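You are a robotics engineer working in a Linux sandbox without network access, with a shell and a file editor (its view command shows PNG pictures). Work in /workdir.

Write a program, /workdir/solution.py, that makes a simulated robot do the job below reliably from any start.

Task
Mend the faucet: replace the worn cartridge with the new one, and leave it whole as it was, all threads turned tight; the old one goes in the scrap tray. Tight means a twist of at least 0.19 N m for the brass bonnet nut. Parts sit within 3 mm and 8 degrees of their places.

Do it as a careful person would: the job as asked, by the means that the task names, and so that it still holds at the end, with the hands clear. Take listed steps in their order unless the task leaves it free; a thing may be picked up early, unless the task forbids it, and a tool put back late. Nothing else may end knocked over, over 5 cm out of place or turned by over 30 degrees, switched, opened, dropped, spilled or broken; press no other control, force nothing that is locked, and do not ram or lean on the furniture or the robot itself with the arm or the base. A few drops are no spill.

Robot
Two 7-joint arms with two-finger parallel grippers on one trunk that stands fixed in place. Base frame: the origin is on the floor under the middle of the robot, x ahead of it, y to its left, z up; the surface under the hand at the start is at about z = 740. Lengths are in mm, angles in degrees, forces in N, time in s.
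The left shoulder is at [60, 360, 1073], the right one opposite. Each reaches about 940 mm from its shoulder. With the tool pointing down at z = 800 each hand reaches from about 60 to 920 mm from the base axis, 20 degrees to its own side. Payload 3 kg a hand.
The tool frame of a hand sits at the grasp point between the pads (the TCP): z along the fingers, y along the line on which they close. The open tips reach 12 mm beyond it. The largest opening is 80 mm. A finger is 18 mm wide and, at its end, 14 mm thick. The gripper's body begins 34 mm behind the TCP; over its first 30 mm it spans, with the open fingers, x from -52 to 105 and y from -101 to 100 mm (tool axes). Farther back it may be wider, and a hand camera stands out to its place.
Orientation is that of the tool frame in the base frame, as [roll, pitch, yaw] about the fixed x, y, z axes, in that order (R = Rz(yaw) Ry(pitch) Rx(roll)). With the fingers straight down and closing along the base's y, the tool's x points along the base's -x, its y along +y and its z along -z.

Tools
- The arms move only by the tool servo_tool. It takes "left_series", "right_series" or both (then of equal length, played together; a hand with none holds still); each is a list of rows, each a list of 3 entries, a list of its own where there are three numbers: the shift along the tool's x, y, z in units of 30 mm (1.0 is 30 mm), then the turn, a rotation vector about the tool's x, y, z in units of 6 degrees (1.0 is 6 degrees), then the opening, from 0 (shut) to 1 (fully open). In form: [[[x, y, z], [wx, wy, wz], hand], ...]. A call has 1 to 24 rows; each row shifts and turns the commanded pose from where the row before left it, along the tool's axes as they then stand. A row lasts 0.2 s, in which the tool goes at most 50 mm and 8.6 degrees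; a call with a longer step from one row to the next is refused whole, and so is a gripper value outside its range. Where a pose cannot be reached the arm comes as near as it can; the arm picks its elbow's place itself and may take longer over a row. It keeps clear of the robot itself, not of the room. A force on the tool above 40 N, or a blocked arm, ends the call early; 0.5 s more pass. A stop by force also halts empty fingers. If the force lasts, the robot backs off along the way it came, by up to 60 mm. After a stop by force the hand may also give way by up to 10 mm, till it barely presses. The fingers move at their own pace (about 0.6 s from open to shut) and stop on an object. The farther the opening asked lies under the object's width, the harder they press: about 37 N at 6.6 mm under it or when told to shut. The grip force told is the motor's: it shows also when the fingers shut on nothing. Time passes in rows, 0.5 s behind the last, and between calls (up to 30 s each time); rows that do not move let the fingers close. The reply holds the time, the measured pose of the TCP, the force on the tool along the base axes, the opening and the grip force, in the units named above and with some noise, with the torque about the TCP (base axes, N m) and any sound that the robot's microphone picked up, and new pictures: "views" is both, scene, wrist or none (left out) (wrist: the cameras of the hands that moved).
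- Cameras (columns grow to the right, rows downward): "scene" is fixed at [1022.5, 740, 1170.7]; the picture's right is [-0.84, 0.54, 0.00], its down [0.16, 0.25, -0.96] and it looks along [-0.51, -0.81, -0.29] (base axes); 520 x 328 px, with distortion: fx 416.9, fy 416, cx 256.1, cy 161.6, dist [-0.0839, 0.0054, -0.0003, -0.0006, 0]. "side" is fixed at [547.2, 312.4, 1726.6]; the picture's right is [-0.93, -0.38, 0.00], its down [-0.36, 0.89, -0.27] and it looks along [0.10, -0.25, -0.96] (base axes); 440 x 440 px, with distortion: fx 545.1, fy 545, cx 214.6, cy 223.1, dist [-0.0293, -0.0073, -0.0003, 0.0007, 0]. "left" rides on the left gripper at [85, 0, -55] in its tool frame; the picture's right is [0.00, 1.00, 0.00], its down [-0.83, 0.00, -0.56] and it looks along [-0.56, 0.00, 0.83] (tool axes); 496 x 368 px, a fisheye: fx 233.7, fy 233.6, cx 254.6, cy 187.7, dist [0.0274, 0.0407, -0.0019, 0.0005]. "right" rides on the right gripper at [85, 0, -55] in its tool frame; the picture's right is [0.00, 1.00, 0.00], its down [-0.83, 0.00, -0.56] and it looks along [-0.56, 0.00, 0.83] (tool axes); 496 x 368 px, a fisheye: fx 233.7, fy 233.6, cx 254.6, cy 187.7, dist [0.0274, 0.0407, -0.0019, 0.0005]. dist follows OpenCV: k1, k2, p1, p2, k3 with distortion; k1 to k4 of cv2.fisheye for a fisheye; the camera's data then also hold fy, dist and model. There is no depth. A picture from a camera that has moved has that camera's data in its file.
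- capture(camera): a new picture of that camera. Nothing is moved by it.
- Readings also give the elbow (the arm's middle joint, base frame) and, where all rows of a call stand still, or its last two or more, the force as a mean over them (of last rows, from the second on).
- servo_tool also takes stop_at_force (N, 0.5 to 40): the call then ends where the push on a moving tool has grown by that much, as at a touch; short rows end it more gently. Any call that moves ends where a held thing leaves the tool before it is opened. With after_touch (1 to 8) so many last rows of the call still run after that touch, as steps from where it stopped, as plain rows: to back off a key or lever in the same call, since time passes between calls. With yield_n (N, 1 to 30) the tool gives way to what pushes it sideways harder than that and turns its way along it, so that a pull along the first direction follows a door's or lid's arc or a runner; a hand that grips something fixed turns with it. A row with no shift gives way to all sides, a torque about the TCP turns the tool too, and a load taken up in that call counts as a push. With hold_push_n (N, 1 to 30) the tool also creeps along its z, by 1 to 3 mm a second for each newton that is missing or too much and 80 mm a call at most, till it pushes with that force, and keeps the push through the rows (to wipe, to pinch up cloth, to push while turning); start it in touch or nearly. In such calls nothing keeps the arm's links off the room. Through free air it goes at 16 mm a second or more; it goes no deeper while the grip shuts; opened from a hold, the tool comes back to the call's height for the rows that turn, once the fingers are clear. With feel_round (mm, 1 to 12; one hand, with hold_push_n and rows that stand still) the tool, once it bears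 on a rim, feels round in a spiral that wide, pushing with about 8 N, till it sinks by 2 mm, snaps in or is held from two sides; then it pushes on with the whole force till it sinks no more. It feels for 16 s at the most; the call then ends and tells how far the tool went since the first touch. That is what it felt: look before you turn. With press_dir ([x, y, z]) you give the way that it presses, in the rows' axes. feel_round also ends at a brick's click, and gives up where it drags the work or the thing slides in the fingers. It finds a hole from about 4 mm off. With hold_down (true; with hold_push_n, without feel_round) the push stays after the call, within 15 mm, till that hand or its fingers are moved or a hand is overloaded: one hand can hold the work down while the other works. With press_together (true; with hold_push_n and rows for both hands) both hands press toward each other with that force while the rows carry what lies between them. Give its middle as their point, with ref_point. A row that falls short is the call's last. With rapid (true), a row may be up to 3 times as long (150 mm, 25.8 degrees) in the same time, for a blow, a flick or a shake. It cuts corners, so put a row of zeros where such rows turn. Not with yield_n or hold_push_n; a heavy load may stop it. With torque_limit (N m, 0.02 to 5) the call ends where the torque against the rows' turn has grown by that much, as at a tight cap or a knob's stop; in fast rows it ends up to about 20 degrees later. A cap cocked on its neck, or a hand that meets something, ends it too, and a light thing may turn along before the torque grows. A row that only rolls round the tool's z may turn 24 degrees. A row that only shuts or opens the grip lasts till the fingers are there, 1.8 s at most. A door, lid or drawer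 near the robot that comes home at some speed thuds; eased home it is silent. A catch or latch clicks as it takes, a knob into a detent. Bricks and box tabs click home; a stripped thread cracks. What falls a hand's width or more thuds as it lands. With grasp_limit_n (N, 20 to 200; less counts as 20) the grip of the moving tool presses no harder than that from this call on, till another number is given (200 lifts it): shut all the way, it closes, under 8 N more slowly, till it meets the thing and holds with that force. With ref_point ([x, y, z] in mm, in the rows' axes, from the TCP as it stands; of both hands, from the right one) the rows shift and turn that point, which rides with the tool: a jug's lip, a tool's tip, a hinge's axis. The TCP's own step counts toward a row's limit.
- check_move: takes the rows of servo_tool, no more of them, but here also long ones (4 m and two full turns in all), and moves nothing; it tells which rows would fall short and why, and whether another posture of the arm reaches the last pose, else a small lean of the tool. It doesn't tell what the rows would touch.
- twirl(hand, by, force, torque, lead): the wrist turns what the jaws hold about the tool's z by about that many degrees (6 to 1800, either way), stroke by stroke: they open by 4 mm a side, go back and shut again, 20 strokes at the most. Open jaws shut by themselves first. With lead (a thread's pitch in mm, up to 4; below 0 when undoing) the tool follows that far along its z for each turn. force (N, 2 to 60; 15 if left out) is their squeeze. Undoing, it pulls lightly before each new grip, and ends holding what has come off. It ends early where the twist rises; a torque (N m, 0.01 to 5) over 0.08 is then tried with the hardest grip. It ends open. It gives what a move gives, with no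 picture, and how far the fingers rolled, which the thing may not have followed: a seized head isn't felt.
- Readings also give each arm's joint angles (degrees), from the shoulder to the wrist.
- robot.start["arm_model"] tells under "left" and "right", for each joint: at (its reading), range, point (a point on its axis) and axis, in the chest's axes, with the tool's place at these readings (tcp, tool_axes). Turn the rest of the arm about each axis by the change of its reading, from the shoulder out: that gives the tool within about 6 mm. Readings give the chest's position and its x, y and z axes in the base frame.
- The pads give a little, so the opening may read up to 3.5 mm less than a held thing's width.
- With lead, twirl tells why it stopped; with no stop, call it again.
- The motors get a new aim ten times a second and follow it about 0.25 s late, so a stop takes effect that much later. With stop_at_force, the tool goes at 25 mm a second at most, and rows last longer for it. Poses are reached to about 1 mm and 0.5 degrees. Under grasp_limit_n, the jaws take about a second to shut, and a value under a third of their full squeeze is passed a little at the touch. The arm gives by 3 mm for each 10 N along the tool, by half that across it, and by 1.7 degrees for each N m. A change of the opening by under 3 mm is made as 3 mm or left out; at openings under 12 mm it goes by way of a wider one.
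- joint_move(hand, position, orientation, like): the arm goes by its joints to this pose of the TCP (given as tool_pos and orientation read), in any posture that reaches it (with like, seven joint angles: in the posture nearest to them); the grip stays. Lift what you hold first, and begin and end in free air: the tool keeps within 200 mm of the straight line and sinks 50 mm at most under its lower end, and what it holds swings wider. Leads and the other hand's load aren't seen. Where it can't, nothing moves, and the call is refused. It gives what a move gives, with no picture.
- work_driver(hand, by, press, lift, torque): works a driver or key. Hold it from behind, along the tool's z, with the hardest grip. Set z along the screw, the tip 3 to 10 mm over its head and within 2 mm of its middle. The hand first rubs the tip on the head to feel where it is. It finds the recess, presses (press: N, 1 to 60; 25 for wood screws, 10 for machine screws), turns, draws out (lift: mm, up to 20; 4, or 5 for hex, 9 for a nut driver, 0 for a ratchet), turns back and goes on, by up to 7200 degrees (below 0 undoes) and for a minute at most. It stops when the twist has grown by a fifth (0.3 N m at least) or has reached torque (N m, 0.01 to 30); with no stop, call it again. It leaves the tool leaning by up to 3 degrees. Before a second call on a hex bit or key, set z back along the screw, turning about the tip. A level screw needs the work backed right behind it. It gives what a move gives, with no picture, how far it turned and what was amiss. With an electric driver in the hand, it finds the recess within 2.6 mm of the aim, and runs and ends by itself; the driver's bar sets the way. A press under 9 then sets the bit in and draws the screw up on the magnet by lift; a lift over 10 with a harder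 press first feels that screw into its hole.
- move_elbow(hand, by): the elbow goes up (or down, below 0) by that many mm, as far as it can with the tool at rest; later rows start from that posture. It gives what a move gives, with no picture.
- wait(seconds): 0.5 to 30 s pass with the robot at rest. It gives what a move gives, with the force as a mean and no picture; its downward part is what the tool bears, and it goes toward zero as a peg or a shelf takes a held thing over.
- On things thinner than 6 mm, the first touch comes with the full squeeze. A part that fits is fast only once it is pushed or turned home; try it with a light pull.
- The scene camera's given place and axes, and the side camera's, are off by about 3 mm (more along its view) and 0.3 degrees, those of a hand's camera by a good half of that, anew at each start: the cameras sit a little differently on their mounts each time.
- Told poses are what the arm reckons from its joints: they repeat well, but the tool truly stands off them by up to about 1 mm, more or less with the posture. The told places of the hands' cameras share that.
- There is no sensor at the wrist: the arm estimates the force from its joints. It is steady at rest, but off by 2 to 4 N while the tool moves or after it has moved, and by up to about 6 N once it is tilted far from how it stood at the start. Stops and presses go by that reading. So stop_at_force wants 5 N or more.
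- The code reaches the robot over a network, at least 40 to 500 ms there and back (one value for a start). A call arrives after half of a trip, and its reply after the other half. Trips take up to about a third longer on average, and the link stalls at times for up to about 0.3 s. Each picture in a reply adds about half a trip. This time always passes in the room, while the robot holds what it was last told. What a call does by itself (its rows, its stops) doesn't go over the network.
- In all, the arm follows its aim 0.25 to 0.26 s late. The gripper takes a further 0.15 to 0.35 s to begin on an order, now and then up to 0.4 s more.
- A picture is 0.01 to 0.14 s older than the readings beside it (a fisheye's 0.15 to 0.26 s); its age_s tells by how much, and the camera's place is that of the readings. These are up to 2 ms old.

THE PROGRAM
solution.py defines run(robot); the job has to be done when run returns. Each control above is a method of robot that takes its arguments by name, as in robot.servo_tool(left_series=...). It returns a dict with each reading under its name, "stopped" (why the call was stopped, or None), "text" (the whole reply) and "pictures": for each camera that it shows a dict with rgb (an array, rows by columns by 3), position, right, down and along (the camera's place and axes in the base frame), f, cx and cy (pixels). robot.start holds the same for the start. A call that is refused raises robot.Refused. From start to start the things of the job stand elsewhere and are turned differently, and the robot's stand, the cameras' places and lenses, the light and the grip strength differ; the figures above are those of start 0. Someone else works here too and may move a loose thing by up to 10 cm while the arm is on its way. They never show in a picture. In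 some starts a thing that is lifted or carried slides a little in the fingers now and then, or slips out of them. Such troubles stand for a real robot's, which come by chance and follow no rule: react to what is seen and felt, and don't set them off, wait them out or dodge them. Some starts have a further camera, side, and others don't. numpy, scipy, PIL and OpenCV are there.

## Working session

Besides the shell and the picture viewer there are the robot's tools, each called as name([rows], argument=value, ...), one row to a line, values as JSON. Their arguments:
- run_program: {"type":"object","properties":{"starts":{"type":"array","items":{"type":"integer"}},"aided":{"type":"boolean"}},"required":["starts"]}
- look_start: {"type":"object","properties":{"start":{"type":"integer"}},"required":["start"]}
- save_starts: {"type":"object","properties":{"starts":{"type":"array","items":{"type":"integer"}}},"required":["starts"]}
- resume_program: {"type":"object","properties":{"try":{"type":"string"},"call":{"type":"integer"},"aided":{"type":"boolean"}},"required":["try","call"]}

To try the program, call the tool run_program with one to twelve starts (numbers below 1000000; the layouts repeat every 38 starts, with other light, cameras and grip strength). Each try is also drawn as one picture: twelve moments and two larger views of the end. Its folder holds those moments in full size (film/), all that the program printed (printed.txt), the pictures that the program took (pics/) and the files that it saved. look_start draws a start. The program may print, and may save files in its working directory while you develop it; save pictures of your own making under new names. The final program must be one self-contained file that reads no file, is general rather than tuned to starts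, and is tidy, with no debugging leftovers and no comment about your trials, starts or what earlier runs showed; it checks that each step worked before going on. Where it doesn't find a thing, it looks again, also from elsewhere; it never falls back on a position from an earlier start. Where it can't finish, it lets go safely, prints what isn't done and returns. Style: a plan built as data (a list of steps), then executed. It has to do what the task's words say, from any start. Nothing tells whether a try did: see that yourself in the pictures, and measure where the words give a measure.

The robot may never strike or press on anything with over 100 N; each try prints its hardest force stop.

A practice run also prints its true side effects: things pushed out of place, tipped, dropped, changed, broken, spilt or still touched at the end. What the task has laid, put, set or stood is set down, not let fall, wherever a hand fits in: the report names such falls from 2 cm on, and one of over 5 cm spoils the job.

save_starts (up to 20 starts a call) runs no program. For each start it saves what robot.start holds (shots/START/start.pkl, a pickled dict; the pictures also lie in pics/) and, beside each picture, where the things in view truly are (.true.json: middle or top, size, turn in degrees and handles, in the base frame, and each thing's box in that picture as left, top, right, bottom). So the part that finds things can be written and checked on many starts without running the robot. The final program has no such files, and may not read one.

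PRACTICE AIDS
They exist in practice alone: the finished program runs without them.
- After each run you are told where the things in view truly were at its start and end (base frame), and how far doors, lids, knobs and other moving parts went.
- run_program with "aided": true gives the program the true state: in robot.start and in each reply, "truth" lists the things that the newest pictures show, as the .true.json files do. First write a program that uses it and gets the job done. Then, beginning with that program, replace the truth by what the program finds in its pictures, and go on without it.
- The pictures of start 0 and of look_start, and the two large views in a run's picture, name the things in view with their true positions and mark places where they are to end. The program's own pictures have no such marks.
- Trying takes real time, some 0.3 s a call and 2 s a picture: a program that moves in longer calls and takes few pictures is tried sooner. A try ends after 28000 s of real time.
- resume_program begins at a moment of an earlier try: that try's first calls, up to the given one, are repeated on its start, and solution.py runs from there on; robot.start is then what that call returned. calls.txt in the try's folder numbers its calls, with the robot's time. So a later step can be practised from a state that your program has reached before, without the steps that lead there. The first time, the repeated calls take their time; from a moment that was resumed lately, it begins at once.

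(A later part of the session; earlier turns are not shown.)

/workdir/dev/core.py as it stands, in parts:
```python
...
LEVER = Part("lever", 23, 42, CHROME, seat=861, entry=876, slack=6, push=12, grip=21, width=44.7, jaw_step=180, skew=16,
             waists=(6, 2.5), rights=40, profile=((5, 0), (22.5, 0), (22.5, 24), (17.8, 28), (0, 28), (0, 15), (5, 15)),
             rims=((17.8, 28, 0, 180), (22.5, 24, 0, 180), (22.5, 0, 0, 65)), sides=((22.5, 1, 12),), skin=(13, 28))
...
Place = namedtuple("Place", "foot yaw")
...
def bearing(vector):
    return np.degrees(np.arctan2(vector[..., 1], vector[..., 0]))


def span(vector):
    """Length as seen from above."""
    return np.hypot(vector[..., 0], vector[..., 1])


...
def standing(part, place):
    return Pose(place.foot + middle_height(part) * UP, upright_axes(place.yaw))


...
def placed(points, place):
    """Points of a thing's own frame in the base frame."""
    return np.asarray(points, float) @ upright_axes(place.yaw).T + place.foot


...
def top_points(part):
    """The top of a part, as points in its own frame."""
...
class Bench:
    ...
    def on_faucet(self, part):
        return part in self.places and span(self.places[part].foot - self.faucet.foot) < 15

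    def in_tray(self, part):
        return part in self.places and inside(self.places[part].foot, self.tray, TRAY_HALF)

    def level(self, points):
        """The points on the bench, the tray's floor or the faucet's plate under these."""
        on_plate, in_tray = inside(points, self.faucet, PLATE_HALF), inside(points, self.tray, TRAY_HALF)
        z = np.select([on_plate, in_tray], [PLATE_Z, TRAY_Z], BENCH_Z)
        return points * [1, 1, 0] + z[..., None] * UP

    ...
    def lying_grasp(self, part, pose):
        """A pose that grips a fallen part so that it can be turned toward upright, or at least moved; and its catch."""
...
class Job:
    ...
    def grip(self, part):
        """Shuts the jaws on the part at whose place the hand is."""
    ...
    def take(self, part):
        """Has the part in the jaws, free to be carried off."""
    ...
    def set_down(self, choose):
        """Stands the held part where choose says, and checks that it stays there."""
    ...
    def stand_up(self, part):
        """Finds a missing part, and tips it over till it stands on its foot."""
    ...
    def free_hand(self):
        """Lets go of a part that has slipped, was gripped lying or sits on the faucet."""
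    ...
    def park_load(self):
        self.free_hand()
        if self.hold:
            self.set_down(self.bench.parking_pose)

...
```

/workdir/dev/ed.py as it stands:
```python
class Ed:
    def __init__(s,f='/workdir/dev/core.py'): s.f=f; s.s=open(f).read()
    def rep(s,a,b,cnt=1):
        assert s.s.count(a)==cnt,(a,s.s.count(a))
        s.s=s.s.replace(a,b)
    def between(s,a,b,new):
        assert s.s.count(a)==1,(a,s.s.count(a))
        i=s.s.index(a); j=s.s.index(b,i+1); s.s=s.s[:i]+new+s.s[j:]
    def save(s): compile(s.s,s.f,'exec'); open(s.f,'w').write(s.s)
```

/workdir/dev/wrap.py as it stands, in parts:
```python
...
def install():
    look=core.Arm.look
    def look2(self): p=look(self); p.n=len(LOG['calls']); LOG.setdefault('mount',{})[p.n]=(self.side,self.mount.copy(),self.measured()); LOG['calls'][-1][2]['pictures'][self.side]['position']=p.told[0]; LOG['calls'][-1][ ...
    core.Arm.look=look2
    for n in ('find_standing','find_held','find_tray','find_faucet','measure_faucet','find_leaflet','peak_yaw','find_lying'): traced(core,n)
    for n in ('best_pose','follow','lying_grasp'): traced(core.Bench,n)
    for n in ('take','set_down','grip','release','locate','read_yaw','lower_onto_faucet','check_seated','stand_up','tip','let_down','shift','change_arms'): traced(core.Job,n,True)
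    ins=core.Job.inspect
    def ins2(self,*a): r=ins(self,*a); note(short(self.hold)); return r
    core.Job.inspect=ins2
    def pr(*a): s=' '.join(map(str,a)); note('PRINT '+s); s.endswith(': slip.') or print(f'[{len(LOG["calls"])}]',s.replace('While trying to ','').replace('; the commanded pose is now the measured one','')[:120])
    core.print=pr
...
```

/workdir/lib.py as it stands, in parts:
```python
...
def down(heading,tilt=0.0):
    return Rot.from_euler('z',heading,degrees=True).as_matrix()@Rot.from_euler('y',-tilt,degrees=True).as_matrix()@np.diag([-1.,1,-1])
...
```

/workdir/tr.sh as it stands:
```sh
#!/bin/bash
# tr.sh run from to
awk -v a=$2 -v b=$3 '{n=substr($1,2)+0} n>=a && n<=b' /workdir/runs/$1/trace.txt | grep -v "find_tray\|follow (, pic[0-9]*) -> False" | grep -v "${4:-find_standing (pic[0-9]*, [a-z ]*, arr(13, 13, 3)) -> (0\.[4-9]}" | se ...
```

```bash
cd /workdir && cp dev/core_v18.py dev/core.py && cat > e1.py <<'E'
import sys; sys.path.insert(0,'dev')
from ed import Ed
e=Ed()
e.rep('''    def obstacles(self, but, steep):
''','''    def top(self, part):
        """Points on the top of a part where it stands; a handle may point any way while its yaw is not known."""
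        foot, yaw = self.places[part]
        yaws = np.arange(0.0, 360.0, 20.0) if part is LEVER and yaw is None else [yaw or 0.0]
        return np.concatenate([placed(top_points(part), Place(foot, yaw)) for yaw in yaws])

    def obstacles(self, but, steep):
''')
e.rep('''        for part, (foot, yaw) in self.places.items():
            yaws = np.arange(0.0, 360.0, 20.0) if part is LEVER and yaw is None else [yaw or 0.0]
            tops += [placed(top_points(part), Place(foot, yaw)) for yaw in yaws if part is not but]
''','''        tops += [self.top(part) for part in self.places if part is not but]
''')
e.rep('''    def tip(self, part, pose):
        """Grips a fallen part, turns it toward upright as far as the bench allows and lets it down."""
        arm, bench = self.arm, self.bench
        grasp, catch = bench.lying_grasp(part, pose)
''','''    def make_room(self, part, pose, gap):
        """Parks elsewhere the loose part nearest to this one; tells whether there was any within that gap."""
        bench = self.bench
        gaps = {other: span(bench.top(other) - pose.middle).min() - part.radius for other in bench.places
                if not (other in self.missing or bench.on_faucet(other) or bench.in_tray(other))}
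        if min(gaps.values(), default=gap) >= gap:
            return False
        bench.places[part] = Place(bench.level(pose.middle), bearing(pose.axes[:, 0]))  # the hand has to keep clear
        self.take(min(gaps, key=gaps.get))
        self.set_down(bench.parking_pose)
        del bench.places[part]
        return True

    def tip(self, part, pose):
        """Grips a fallen part, turns it toward upright as far as the bench allows and lets it down."""
        arm, bench = self.arm, self.bench
        try:
            grasp, catch = bench.lying_grasp(part, pose)
        except Mishap:
            if self.make_room(part, pose, 90):
                return
            raise
''')
e.rep('''        """Moves a part that is hemmed in to free bench, by another grip than its usual one."""
        self.missing[part] = place = self.bench.places.pop(part)
        self.tip(part, standing(part, place))
''','''        """Frees a part that is hemmed in: moves its neighbour, or else the part itself by an unusual grip."""
        self.missing[part] = place = self.bench.places.pop(part)
        if not self.make_room(part, standing(part, place), 30):
            self.tip(part, standing(part, place))
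''')
e.rep('''        for part in list(self.missing):
            self.stand_up(part)
''','''        while self.missing:
            self.park_load()
            self.stand_up(list(self.missing)[-1])
''')
e.rep('''    def park_load(self):
        self.free_hand()
        if self.hold:
            self.set_down(self.bench.parking_pose)

''','')
e.rep('''    def recover(self):
''','''    def park_load(self):
        self.free_hand()
        if self.hold:
            self.set_down(self.bench.parking_pose)

    def recover(self):
''')
e.save()
E
python3 e1.py && cp dev/core.py dev/core_v19.py && awk 'length>120' dev/core.py | wc -l
sed -i "s/'let_down','shift','change_arms')/'let_down','shift','make_room')/" dev/wrap.py
cat > solution.py <<'E'
import sys; sys.path.insert(0,'/workdir/dev')
import wrap as W
def run(robot): W.run(robot,resume=('093_start32',234))
E
timeout 550 python3 dev/replay.py 092_start184
```

```text
0
rss at start 99
The faucet is mended.
calls 317 of 317 max rss MB 258 cpu 32
```

resume_program(try="093_start32", call=234, aided=true)

```text
start 32: the program ran to its end; ended at 900 s after 219 calls; force stops 0; side effects: none; picture: runs/094_start32/film.png
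truly, at the start (base frame, mm): new cartridge middle [567.0, -198.0, 777.0], turned -175.0 degrees; faucet lever middle [679.0, -70.0, 879.0], turned -135.0 degrees; chrome dome middle [654.0, -95.0, 834.0], turned -135.0 degrees; scrap tray top [638.0, 77.0, 744.0], turned -153.0 degrees; scrap tray middle [638.0, 77.0, 752.0], turned -153.0 degrees; blue liner tile middle [781.0, 215.0, 748.0], turned -45.0 degrees
truly, at the end (base frame, mm): new cartridge middle [656.0, -96.0, 839.0], turned -135.0 degrees; faucet lever middle [680.0, -70.0, 879.0], turned -135.0 degrees; chrome dome middle [654.0, -95.0, 834.0], turned -135.0 degrees; worn cartridge middle [640.0, 76.0, 781.0], turned -100.0 degrees; scrap tray top [638.0, 77.0, 744.0], turned -153.0 degrees; scrap tray middle [638.0, 77.0, 752.0], turned -153.0 degrees; faucet leaflet middle [908.0, -211.0, 873.0], turned -136.0 degrees; blue liner tile middle [876.0, 119.0, 748.0], turned -45.0 degrees
[453] The faucet is mended.
```

```bash
cd /workdir && cp dev/core_v19.py solution.py; ./tr.sh 094_start32 234 300 | grep -v -E " mv|find_standing" | cut -c1-170
```

```text
[234] STEP put the ring back
[234] > lower_onto_faucet (, ring)
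[234] > take (, ring)
[234] > shift (, ring)
[234] > make_room (, ring, Pose([478.14 -46.26 744.15] tilt0 top>0 x[ 0.7  -0.71  0.  ]), 30)
[234] > take (, lever)
[234] best_pose (, lever, 15, 2) -> ([556.49 -38.21 761.  ], 190.03, 0.00)
[234] best_pose (, lever, 15, 2) -> ([556.49 -38.21 761.  ], 190.03, 0.00)
[241] > grip (, lever)
[242] > set_down (, )
[242] best_pose (, lever, 28) -> ([ 509.76 -131.79  761.  ], 70.03, 0.00)
[245] find_held (pic245, Hold(lever,[ -0.  -0. -21.],p0.0,y0.0), [ 510.5 -132.4  796.4]) -> (0.47, [  0.17   0.19 -20.18], 0.03) 0.8s
[245] peak_yaw (arr(360,)) -> 68.99
[245] Hold(lever,[  0.17   0.19 -20.18],p0.0,y-1.0)
[247] > release (, [ 510.52 -131.66  740.  ])
[250] > stand_up (, ring)
[250] > locate (, ring)
[259] find_lying ((pic253, pic255, pic257, pic259), ring, (0, 18, 90, 162, 180)) -> (0.70, Pose([478.2  -46.76 744.39] tilt179 top>-98 x[ 0.53 -0.85  0.02])) 2.6s
[259] best_pose (, ring, 15, 2) -> ([478.2  -46.76 754.5 ], -30.20, 0.00)
[259] best_pose (, ring, 15, 2) -> ([478.2  -46.76 754.5 ], -30.20, 0.00)
[267] > grip (, ring)
[271] find_held (pic271, Hold(ring,[ -0.   -0.  -14.5],p0.0,y-15.0), [653.9 -95.3 915.8]) -> (0.66, [  0.25   0.12 -14.53], -1.95) 0.9s
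[271] Hold(ring,[  0.25   0.12 -14.53],p-1.9,y-15.0)
[276] > check_seated (, ring)
[276] > release ()
[279] STEP put the nut back
[279] > lower_onto_faucet (, nut)
[279] > take (, nut)
[280] best_pose (, nut, 15, 2) -> ([ 654.68 -217.14  772.  ], 79.80, 0.00)
[280] best_pose (, nut, 15, 2) -> ([ 654.68 -217.14  772.  ], 79.80, 0.00)
[287] > grip (, nut)
[291] find_held (pic291, Hold(nut,[ -0.  -0. -32.],p0.0,y1155.0), [653.8 -95.8 928.6]) -> (0.72, [ -0.04   0.22 -31.84], -0.29) 1.0s
[291] Hold(nut,[ -0.04   0.22 -31.84],p-0.3,y1155.0)
[296] > release ()
[297] STEP tighten the nut
[300]    move_elbow [248.2, -257.0, 1320.1] [32.2, 26.4, -9.1, 102.9, 5.2, 51.3, -48.2]
```

run_program(starts=[192,193,194,195,196,197,198,199,200,201,202,203])

```text
start 192: the program ran to its end; ended at 583 s after 328 calls; force stops 0; side effects: none; picture: runs/095_start192/film.png
truly, at the start (base frame, mm): new cartridge middle [619.0, -100.0, 777.0], turned -120.0 degrees; faucet lever middle [679.0, 71.0, 879.0], turned -135.0 degrees; chrome dome middle [654.0, 46.0, 834.0], turned -135.0 degrees; scrap tray top [669.0, 176.0, 744.0], turned 16.0 degrees; scrap tray middle [669.0, 176.0, 752.0], turned 16.0 degrees; blue liner tile middle [781.0, 356.0, 748.0], turned -45.0 degrees; green tile middle [800.0, 426.0, 745.0], turned -135.0 degrees; blue liner tile middle [876.0, 261.0, 748.0], turned -45.0 degrees
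truly, at the end (base frame, mm): new cartridge middle [656.0, 45.0, 839.0], turned -134.0 degrees; faucet lever middle [680.0, 71.0, 879.0], turned -134.0 degrees; chrome dome middle [654.0, 46.0, 834.0], turned -135.0 degrees; worn cartridge middle [671.0, 174.0, 781.0], turned -130.0 degrees; scrap tray top [669.0, 176.0, 744.0], turned 16.0 degrees; faucet leaflet middle [839.0, -80.0, 873.0], turned -133.0 degrees; scrap tray middle [669.0, 176.0, 752.0], turned 16.0 degrees; blue liner tile middle [876.0, 261.0, 748.0], turned -45.0 degrees
The faucet is mended.

start 193: the program ran to its end; ended at 711 s after 335 calls; force stops 1, the hardest at 40 N; side effects: none; picture: runs/095_start193/film.png
truly, at the start (base frame, mm): new cartridge middle [597.0, -114.0, 777.0], turned -143.0 degrees; faucet lever middle [644.0, 36.0, 879.0], turned -135.0 degrees; chrome dome middle [619.0, 11.0, 834.0], turned -135.0 degrees; scrap tray top [670.0, 180.0, 744.0], turned -136.0 degrees; faucet leaflet middle [861.0, -160.0, 873.0], turned -144.0 degrees; scrap tray middle [670.0, 180.0, 752.0], turned -136.0 degrees; blue liner tile middle [745.0, 321.0, 748.0], turned -45.0 degrees; green tile middle [764.0, 391.0, 745.0], turned -135.0 degrees
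truly, at the end (base frame, mm): new cartridge middle [620.0, 9.0, 839.0], turned -135.0 degrees; faucet lever middle [644.0, 35.0, 879.0], turned -135.0 degrees; chrome dome middle [619.0, 11.0, 834.0], turned -135.0 degrees; worn cartridge middle [673.0, 178.0, 781.0], turned -150.0 degrees; scrap tray top [670.0, 180.0, 744.0], turned -136.0 degrees; scrap tray middle [670.0, 180.0, 752.0], turned -136.0 degrees; faucet leaflet middle [861.0, -160.0, 873.0], turned -144.0 degrees; blue liner tile middle [841.0, 226.0, 748.0], turned -45.0 degrees
The faucet is mended.

start 194: the program ran to its end; ended at 613 s after 359 calls; force stops 0; side effects: none; picture: runs/095_start194/film.png
truly, at the start (base frame, mm): new cartridge middle [738.0, 56.0, 777.0], turned 92.0 degrees; faucet lever middle [780.0, -70.0, 879.0], turned -90.0 degrees; chrome dome middle [780.0, -105.0, 834.0], turned -90.0 degrees; scrap tray top [635.0, -78.0, 744.0], turned -85.0 degrees; blue liner tile middle [650.0, 204.0, 748.0], turned 0.0 degrees; scrap tray middle [635.0, -78.0, 752.0], turned -85.0 degrees; patterned tile middle [693.0, 267.0, 745.0], turned 90.0 degrees; green tile middle [614.0, 267.0, 745.0], turned -90.0 degrees; blue liner tile middle [785.0, 204.0, 748.0], turned 0.0 degrees; long white tile middle [798.0, 267.0, 745.0], turned 0.0 degrees; patterned tile middle [693.0, 346.0, 745.0], turned -90.0 degrees; green tile middle [614.0, 346.0, 745.0], turned -90.0 degrees; long white tile middle [798.0, 346.0, 745.0], turned 0.0 degrees
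truly, at the end (base frame, mm): new cartridge middle [782.0, -105.0, 839.0], turned -91.0 degrees; faucet lever middle [780.0, -70.0, 879.0], turned -91.0 degrees; chrome dome middle [780.0, -105.0, 834.0], turned -91.0 degrees; worn cartridge middle [639.0, -78.0, 781.0], turned -100.0 degrees; scrap tray top [635.0, -78.0, 744.0], turned -85.0 degrees; scrap tray middle [635.0, -78.0, 752.0], turned -85.0 degrees; faucet leaflet middle [1025.0, -64.0, 873.0], turned -87.0 degrees; blue liner tile middle [785.0, 204.0, 748.0], turned 0.0 degrees
The faucet is mended.

start 195: the program ran to its end; ended at 593 s after 346 calls; force stops 0; side effects: none; picture: runs/095_start195/film.png
truly, at the start (base frame, mm): new cartridge middle [437.0, 3.0, 777.0], turned 56.0 degrees; faucet lever middle [644.0, -35.0, 879.0], turned -135.0 degrees; chrome dome middle [619.0, -60.0, 834.0], turned -135.0 degrees; scrap tray top [661.0, 122.0, 744.0], turned -168.0 degrees; scrap tray middle [661.0, 122.0, 752.0], turned -168.0 degrees; blue liner tile middle [745.0, 250.0, 748.0], turned -45.0 degrees
truly, at the end (base frame, mm): new cartridge middle [620.0, -62.0, 839.0], turned -135.0 degrees; faucet lever middle [644.0, -36.0, 879.0], turned -135.0 degrees; chrome dome middle [619.0, -60.0, 834.0], turned -135.0 degrees; worn cartridge middle [664.0, 120.0, 781.0], turned -150.0 degrees; scrap tray top [661.0, 122.0, 744.0], turned -168.0 degrees; scrap tray middle [661.0, 122.0, 752.0], turned -168.0 degrees; faucet leaflet middle [912.0, -207.0, 873.0], turned -124.0 degrees; blue liner tile middle [841.0, 155.0, 748.0], turned -45.0 degrees
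The faucet is mended.

start 196: the program ran to its end; ended at 631 s after 346 calls; force stops 0; side effects: none; picture: runs/095_start196/film.png
truly, at the start (base frame, mm): new cartridge middle [476.0, 3.0, 777.0], turned 50.0 degrees; faucet lever middle [644.0, -35.0, 879.0], turned -135.0 degrees; chrome dome middle [619.0, -60.0, 834.0], turned -135.0 degrees; scrap tray top [560.0, 105.0, 744.0], turned -141.0 degrees; scrap tray middle [560.0, 105.0, 752.0], turned -141.0 degrees; faucet leaflet middle [866.0, -166.0, 873.0], turned -120.0 degrees
truly, at the end (base frame, mm): new cartridge middle [621.0, -61.0, 839.0], turned -135.0 degrees; faucet lever middle [644.0, -35.0, 879.0], turned -135.0 degrees; chrome dome middle [619.0, -60.0, 834.0], turned -135.0 degrees; worn cartridge middle [562.0, 102.0, 781.0], turned -100.0 degrees; scrap tray top [560.0, 105.0, 744.0], turned -141.0 degrees; faucet leaflet middle [866.0, -166.0, 873.0], turned -120.0 degrees; scrap tray middle [560.0, 105.0, 752.0], turned -141.0 degrees; blue liner tile middle [841.0, 155.0, 748.0], turned -45.0 degrees
The faucet is mended.

start 197: the program ran to its end; ended at 693 s after 379 calls; force stops 0; side effects: none; picture: runs/095_start197/film.png
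truly, at the start (base frame, mm): new cartridge middle [392.0, -486.0, 777.0], turned -120.0 degrees; faucet lever middle [531.0, -530.0, 879.0], turned -180.0 degrees; chrome dome middle [495.0, -530.0, 834.0], turned -180.0 degrees; scrap tray top [568.0, -404.0, 744.0], turned -152.0 degrees; faucet leaflet middle [600.0, -785.0, 873.0], turned 180.0 degrees
truly, at the end (base frame, mm): new cartridge middle [496.0, -532.0, 839.0], turned 179.0 degrees; faucet lever middle [531.0, -531.0, 879.0], turned 179.0 degrees; chrome dome middle [495.0, -530.0, 834.0], turned 180.0 degrees; worn cartridge middle [569.0, -406.0, 781.0], turned -140.0 degrees; scrap tray top [568.0, -404.0, 744.0], turned -152.0 degrees; scrap tray middle [568.0, -404.0, 752.0], turned -152.0 degrees; faucet leaflet middle [600.0, -785.0, 873.0], turned 180.0 degrees; blue liner tile middle [804.0, -535.0, 748.0], turned -90.0 degrees
The faucet is mended.

start 198: the program ran to its end; ended at 606 s after 319 calls; force stops 0; side effects: none; picture: runs/095_start198/film.png
truly, at the start (base frame, mm): new cartridge middle [572.0, -262.0, 777.0], turned -135.0 degrees; faucet lever middle [714.0, -106.0, 879.0], turned -135.0 degrees; chrome dome middle [689.0, -131.0, 834.0], turned -135.0 degrees; scrap tray top [624.0, -35.0, 744.0], turned -106.0 degrees
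truly, at the end (base frame, mm): new cartridge middle [691.0, -132.0, 839.0], turned -135.0 degrees; faucet lever middle [715.0, -105.0, 879.0], turned -135.0 degrees; chrome dome middle [689.0, -131.0, 834.0], turned -136.0 degrees; worn cartridge middle [628.0, -35.0, 781.0], turned -100.0 degrees; scrap tray top [624.0, -35.0, 744.0], turned -106.0 degrees; scrap tray middle [624.0, -35.0, 752.0], turned -106.0 degrees; faucet leaflet middle [958.0, -258.0, 873.0], turned -124.0 degrees; blue liner tile middle [911.0, 84.0, 748.0], turned -45.0 degrees
The faucet is mended.

start 199: the program ran to its end; ended at 764 s after 406 calls; force stops 1, the hardest at 40 N; side effects: none; picture: runs/095_start199/film.png
truly, at the start (base frame, mm): new cartridge middle [510.0, -20.0, 777.0], turned -27.0 degrees; faucet lever middle [644.0, -35.0, 879.0], turned -135.0 degrees; chrome dome middle [619.0, -60.0, 834.0], turned -135.0 degrees; scrap tray top [717.0, 122.0, 744.0], turned -132.0 degrees; scrap tray middle [717.0, 122.0, 752.0], turned -132.0 degrees; blue liner tile middle [745.0, 250.0, 748.0], turned -45.0 degrees; green tile middle [764.0, 320.0, 745.0], turned -135.0 degrees; patterned tile middle [820.0, 264.0, 745.0], turned 45.0 degrees
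truly, at the end (base frame, mm): new cartridge middle [620.0, -62.0, 839.0], turned -137.0 degrees; faucet lever middle [645.0, -36.0, 879.0], turned -137.0 degrees; chrome dome middle [619.0, -60.0, 834.0], turned -136.0 degrees; worn cartridge middle [719.0, 119.0, 781.0], turned -150.0 degrees; scrap tray top [717.0, 122.0, 744.0], turned -132.0 degrees; scrap tray middle [717.0, 122.0, 752.0], turned -132.0 degrees; faucet leaflet middle [927.0, -182.0, 873.0], turned -147.0 degrees; blue liner tile middle [841.0, 155.0, 748.0], turned -45.0 degrees
The faucet is mended.

start 200: the program ran to its end; ended at 618 s after 342 calls; force stops 0; side effects: none; picture: runs/095_start200/film.png
truly, at the start (base frame, mm): new cartridge middle [544.0, -137.0, 777.0], turned 86.0 degrees; faucet lever middle [679.0, -70.0, 879.0], turned -135.0 degrees; chrome dome middle [654.0, -95.0, 834.0], turned -135.0 degrees; scrap tray top [790.0, 29.0, 744.0], turned -103.0 degrees; blue liner tile middle [781.0, 215.0, 748.0], turned -45.0 degrees; scrap tray middle [790.0, 29.0, 752.0], turned -103.0 degrees; green tile middle [800.0, 285.0, 745.0], turned -135.0 degrees
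truly, at the end (base frame, mm): new cartridge middle [656.0, -97.0, 839.0], turned -135.0 degrees; faucet lever middle [679.0, -70.0, 879.0], turned -135.0 degrees; chrome dome middle [654.0, -95.0, 834.0], turned -135.0 degrees; worn cartridge middle [805.0, 48.0, 781.0], turned 170.0 degrees; scrap tray top [790.0, 29.0, 744.0], turned -103.0 degrees; scrap tray middle [790.0, 29.0, 752.0], turned -103.0 degrees; faucet leaflet middle [977.0, -213.0, 873.0], turned -129.0 degrees; blue liner tile middle [876.0, 120.0, 748.0], turned -45.0 degrees
The faucet is mended.

start 201: the program ran to its end; ended at 705 s after 367 calls; force stops 0; side effects: none; picture: runs/095_start201/film.png
truly, at the start (base frame, mm): new cartridge middle [466.0, 34.0, 777.0], turned 142.0 degrees; faucet lever middle [530.0, -80.0, 879.0], turned 180.0 degrees; chrome dome middle [495.0, -80.0, 834.0], turned -180.0 degrees; scrap tray top [687.0, -52.0, 744.0], turned -168.0 degrees; faucet leaflet middle [665.0, -286.0, 873.0], turned 179.0 degrees; scrap tray middle [687.0, -52.0, 752.0], turned -168.0 degrees; blue liner tile middle [804.0, 50.0, 748.0], turned -90.0 degrees
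truly, at the end (base frame, mm): new cartridge middle [496.0, -82.0, 839.0], turned -180.0 degrees; faucet lever middle [531.0, -80.0, 879.0], turned -180.0 degrees; chrome dome middle [495.0, -80.0, 834.0], turned 180.0 degrees; worn cartridge middle [701.0, -44.0, 781.0], turned -170.0 degrees; scrap tray top [687.0, -52.0, 744.0], turned -168.0 degrees; faucet leaflet middle [665.0, -286.0, 873.0], turned 179.0 degrees; scrap tray middle [687.0, -52.0, 752.0], turned -168.0 degrees; blue liner tile middle [804.0, -85.0, 748.0], turned -90.0 degrees
While trying to unscrew the nut: the arm was stopped (stopped in row 8 (left hand): the held thing left the tool; the commanded pose is now the measured one).
While trying to put the ring back: the arm was stopped (stopped in row 10 (left hand): the held thing left the tool; the commanded pose is now the measured one).
The faucet is mended.

start 202: the program ran to its end; ended at 572 s after 314 calls; force stops 0; side effects: none; picture: runs/095_start202/film.png
truly, at the start (base frame, mm): new cartridge middle [597.0, -69.0, 777.0], turned 156.0 degrees; faucet lever middle [714.0, -106.0, 879.0], turned -135.0 degrees; chrome dome middle [689.0, -131.0, 834.0], turned -135.0 degrees; scrap tray top [700.0, 50.0, 744.0], turned -131.0 degrees; scrap tray middle [700.0, 50.0, 752.0], turned -131.0 degrees; blue liner tile middle [816.0, 180.0, 748.0], turned -45.0 degrees
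truly, at the end (base frame, mm): new cartridge middle [691.0, -132.0, 839.0], turned -135.0 degrees; faucet lever middle [714.0, -106.0, 879.0], turned -135.0 degrees; chrome dome middle [689.0, -131.0, 834.0], turned -135.0 degrees; worn cartridge middle [701.0, 49.0, 781.0], turned -120.0 degrees; scrap tray top [700.0, 50.0, 744.0], turned -131.0 degrees; scrap tray middle [700.0, 50.0, 752.0], turned -131.0 degrees; faucet leaflet middle [1004.0, -258.0, 873.0], turned -145.0 degrees; blue liner tile middle [911.0, 84.0, 748.0], turned -45.0 degrees
The faucet is mended.

start 203: the program ran to its end; ended at 626 s after 346 calls; force stops 0; side effects: none; picture: runs/095_start203/film.png
truly, at the start (base frame, mm): new cartridge middle [767.0, -163.0, 777.0], turned 99.0 degrees; faucet lever middle [714.0, -106.0, 879.0], turned -135.0 degrees; chrome dome middle [689.0, -131.0, 834.0], turned -135.0 degrees; scrap tray top [776.0, 81.0, 744.0], turned -142.0 degrees; scrap tray middle [776.0, 81.0, 752.0], turned -142.0 degrees; blue liner tile middle [816.0, 180.0, 748.0], turned -45.0 degrees; green tile middle [835.0, 250.0, 745.0], turned -135.0 degrees
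truly, at the end (base frame, mm): new cartridge middle [691.0, -132.0, 839.0], turned -136.0 degrees; faucet lever middle [715.0, -106.0, 879.0], turned -136.0 degrees; chrome dome middle [689.0, -131.0, 834.0], turned -135.0 degrees; worn cartridge middle [771.0, 69.0, 781.0], turned -155.0 degrees; scrap tray top [776.0, 81.0, 744.0], turned -142.0 degrees; scrap tray middle [776.0, 81.0, 752.0], turned -142.0 degrees; faucet leaflet middle [995.0, -289.0, 873.0], turned -130.0 degrees; blue liner tile middle [911.0, 84.0, 748.0], turned -45.0 degrees
The faucet is mended.
```

View /workdir/view/ends095.png

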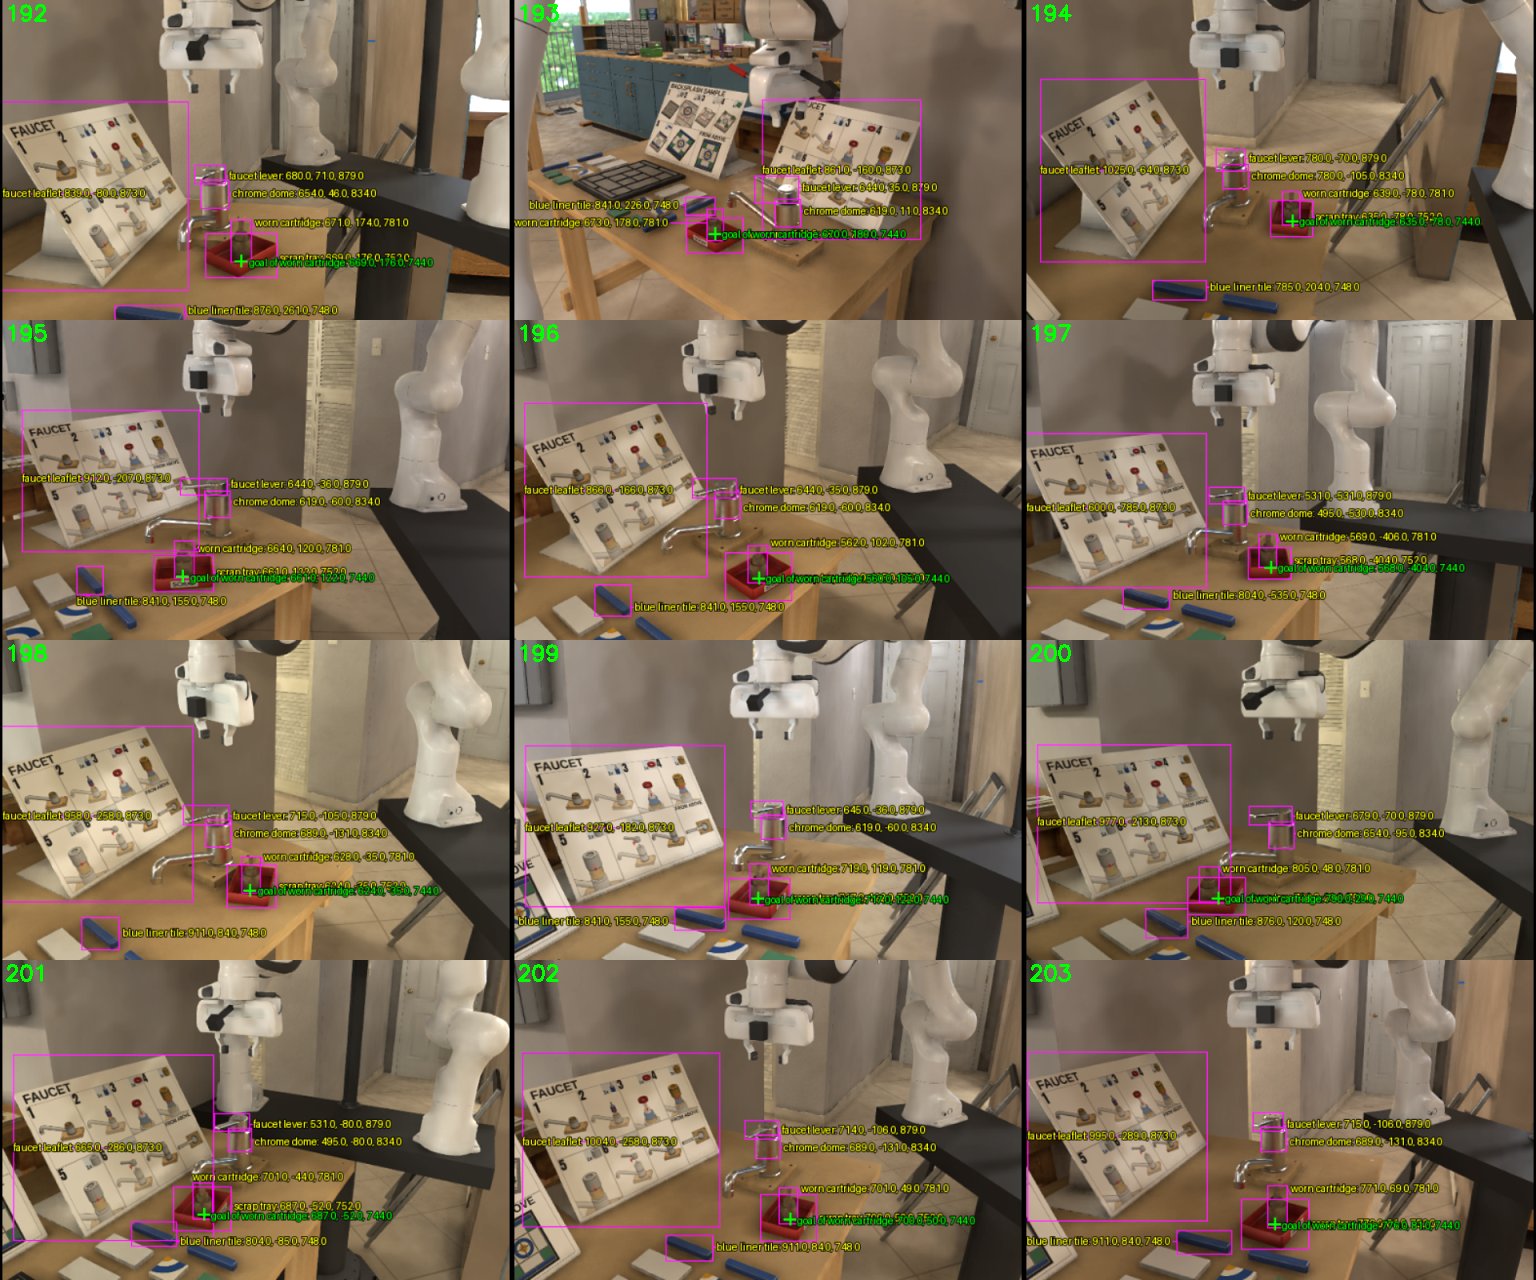

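```bash
cd /workdir && cmp solution.py dev/core_v19.py && echo "identical to v19" && python3 -m py_compile solution.py && echo compiles && wc -l solution.py && grep -nE "open\(|pickle|truth|np\.load|imread|imwrite" solution.py | head
```

```text
identical to v19
compiles
1796 solution.py
```

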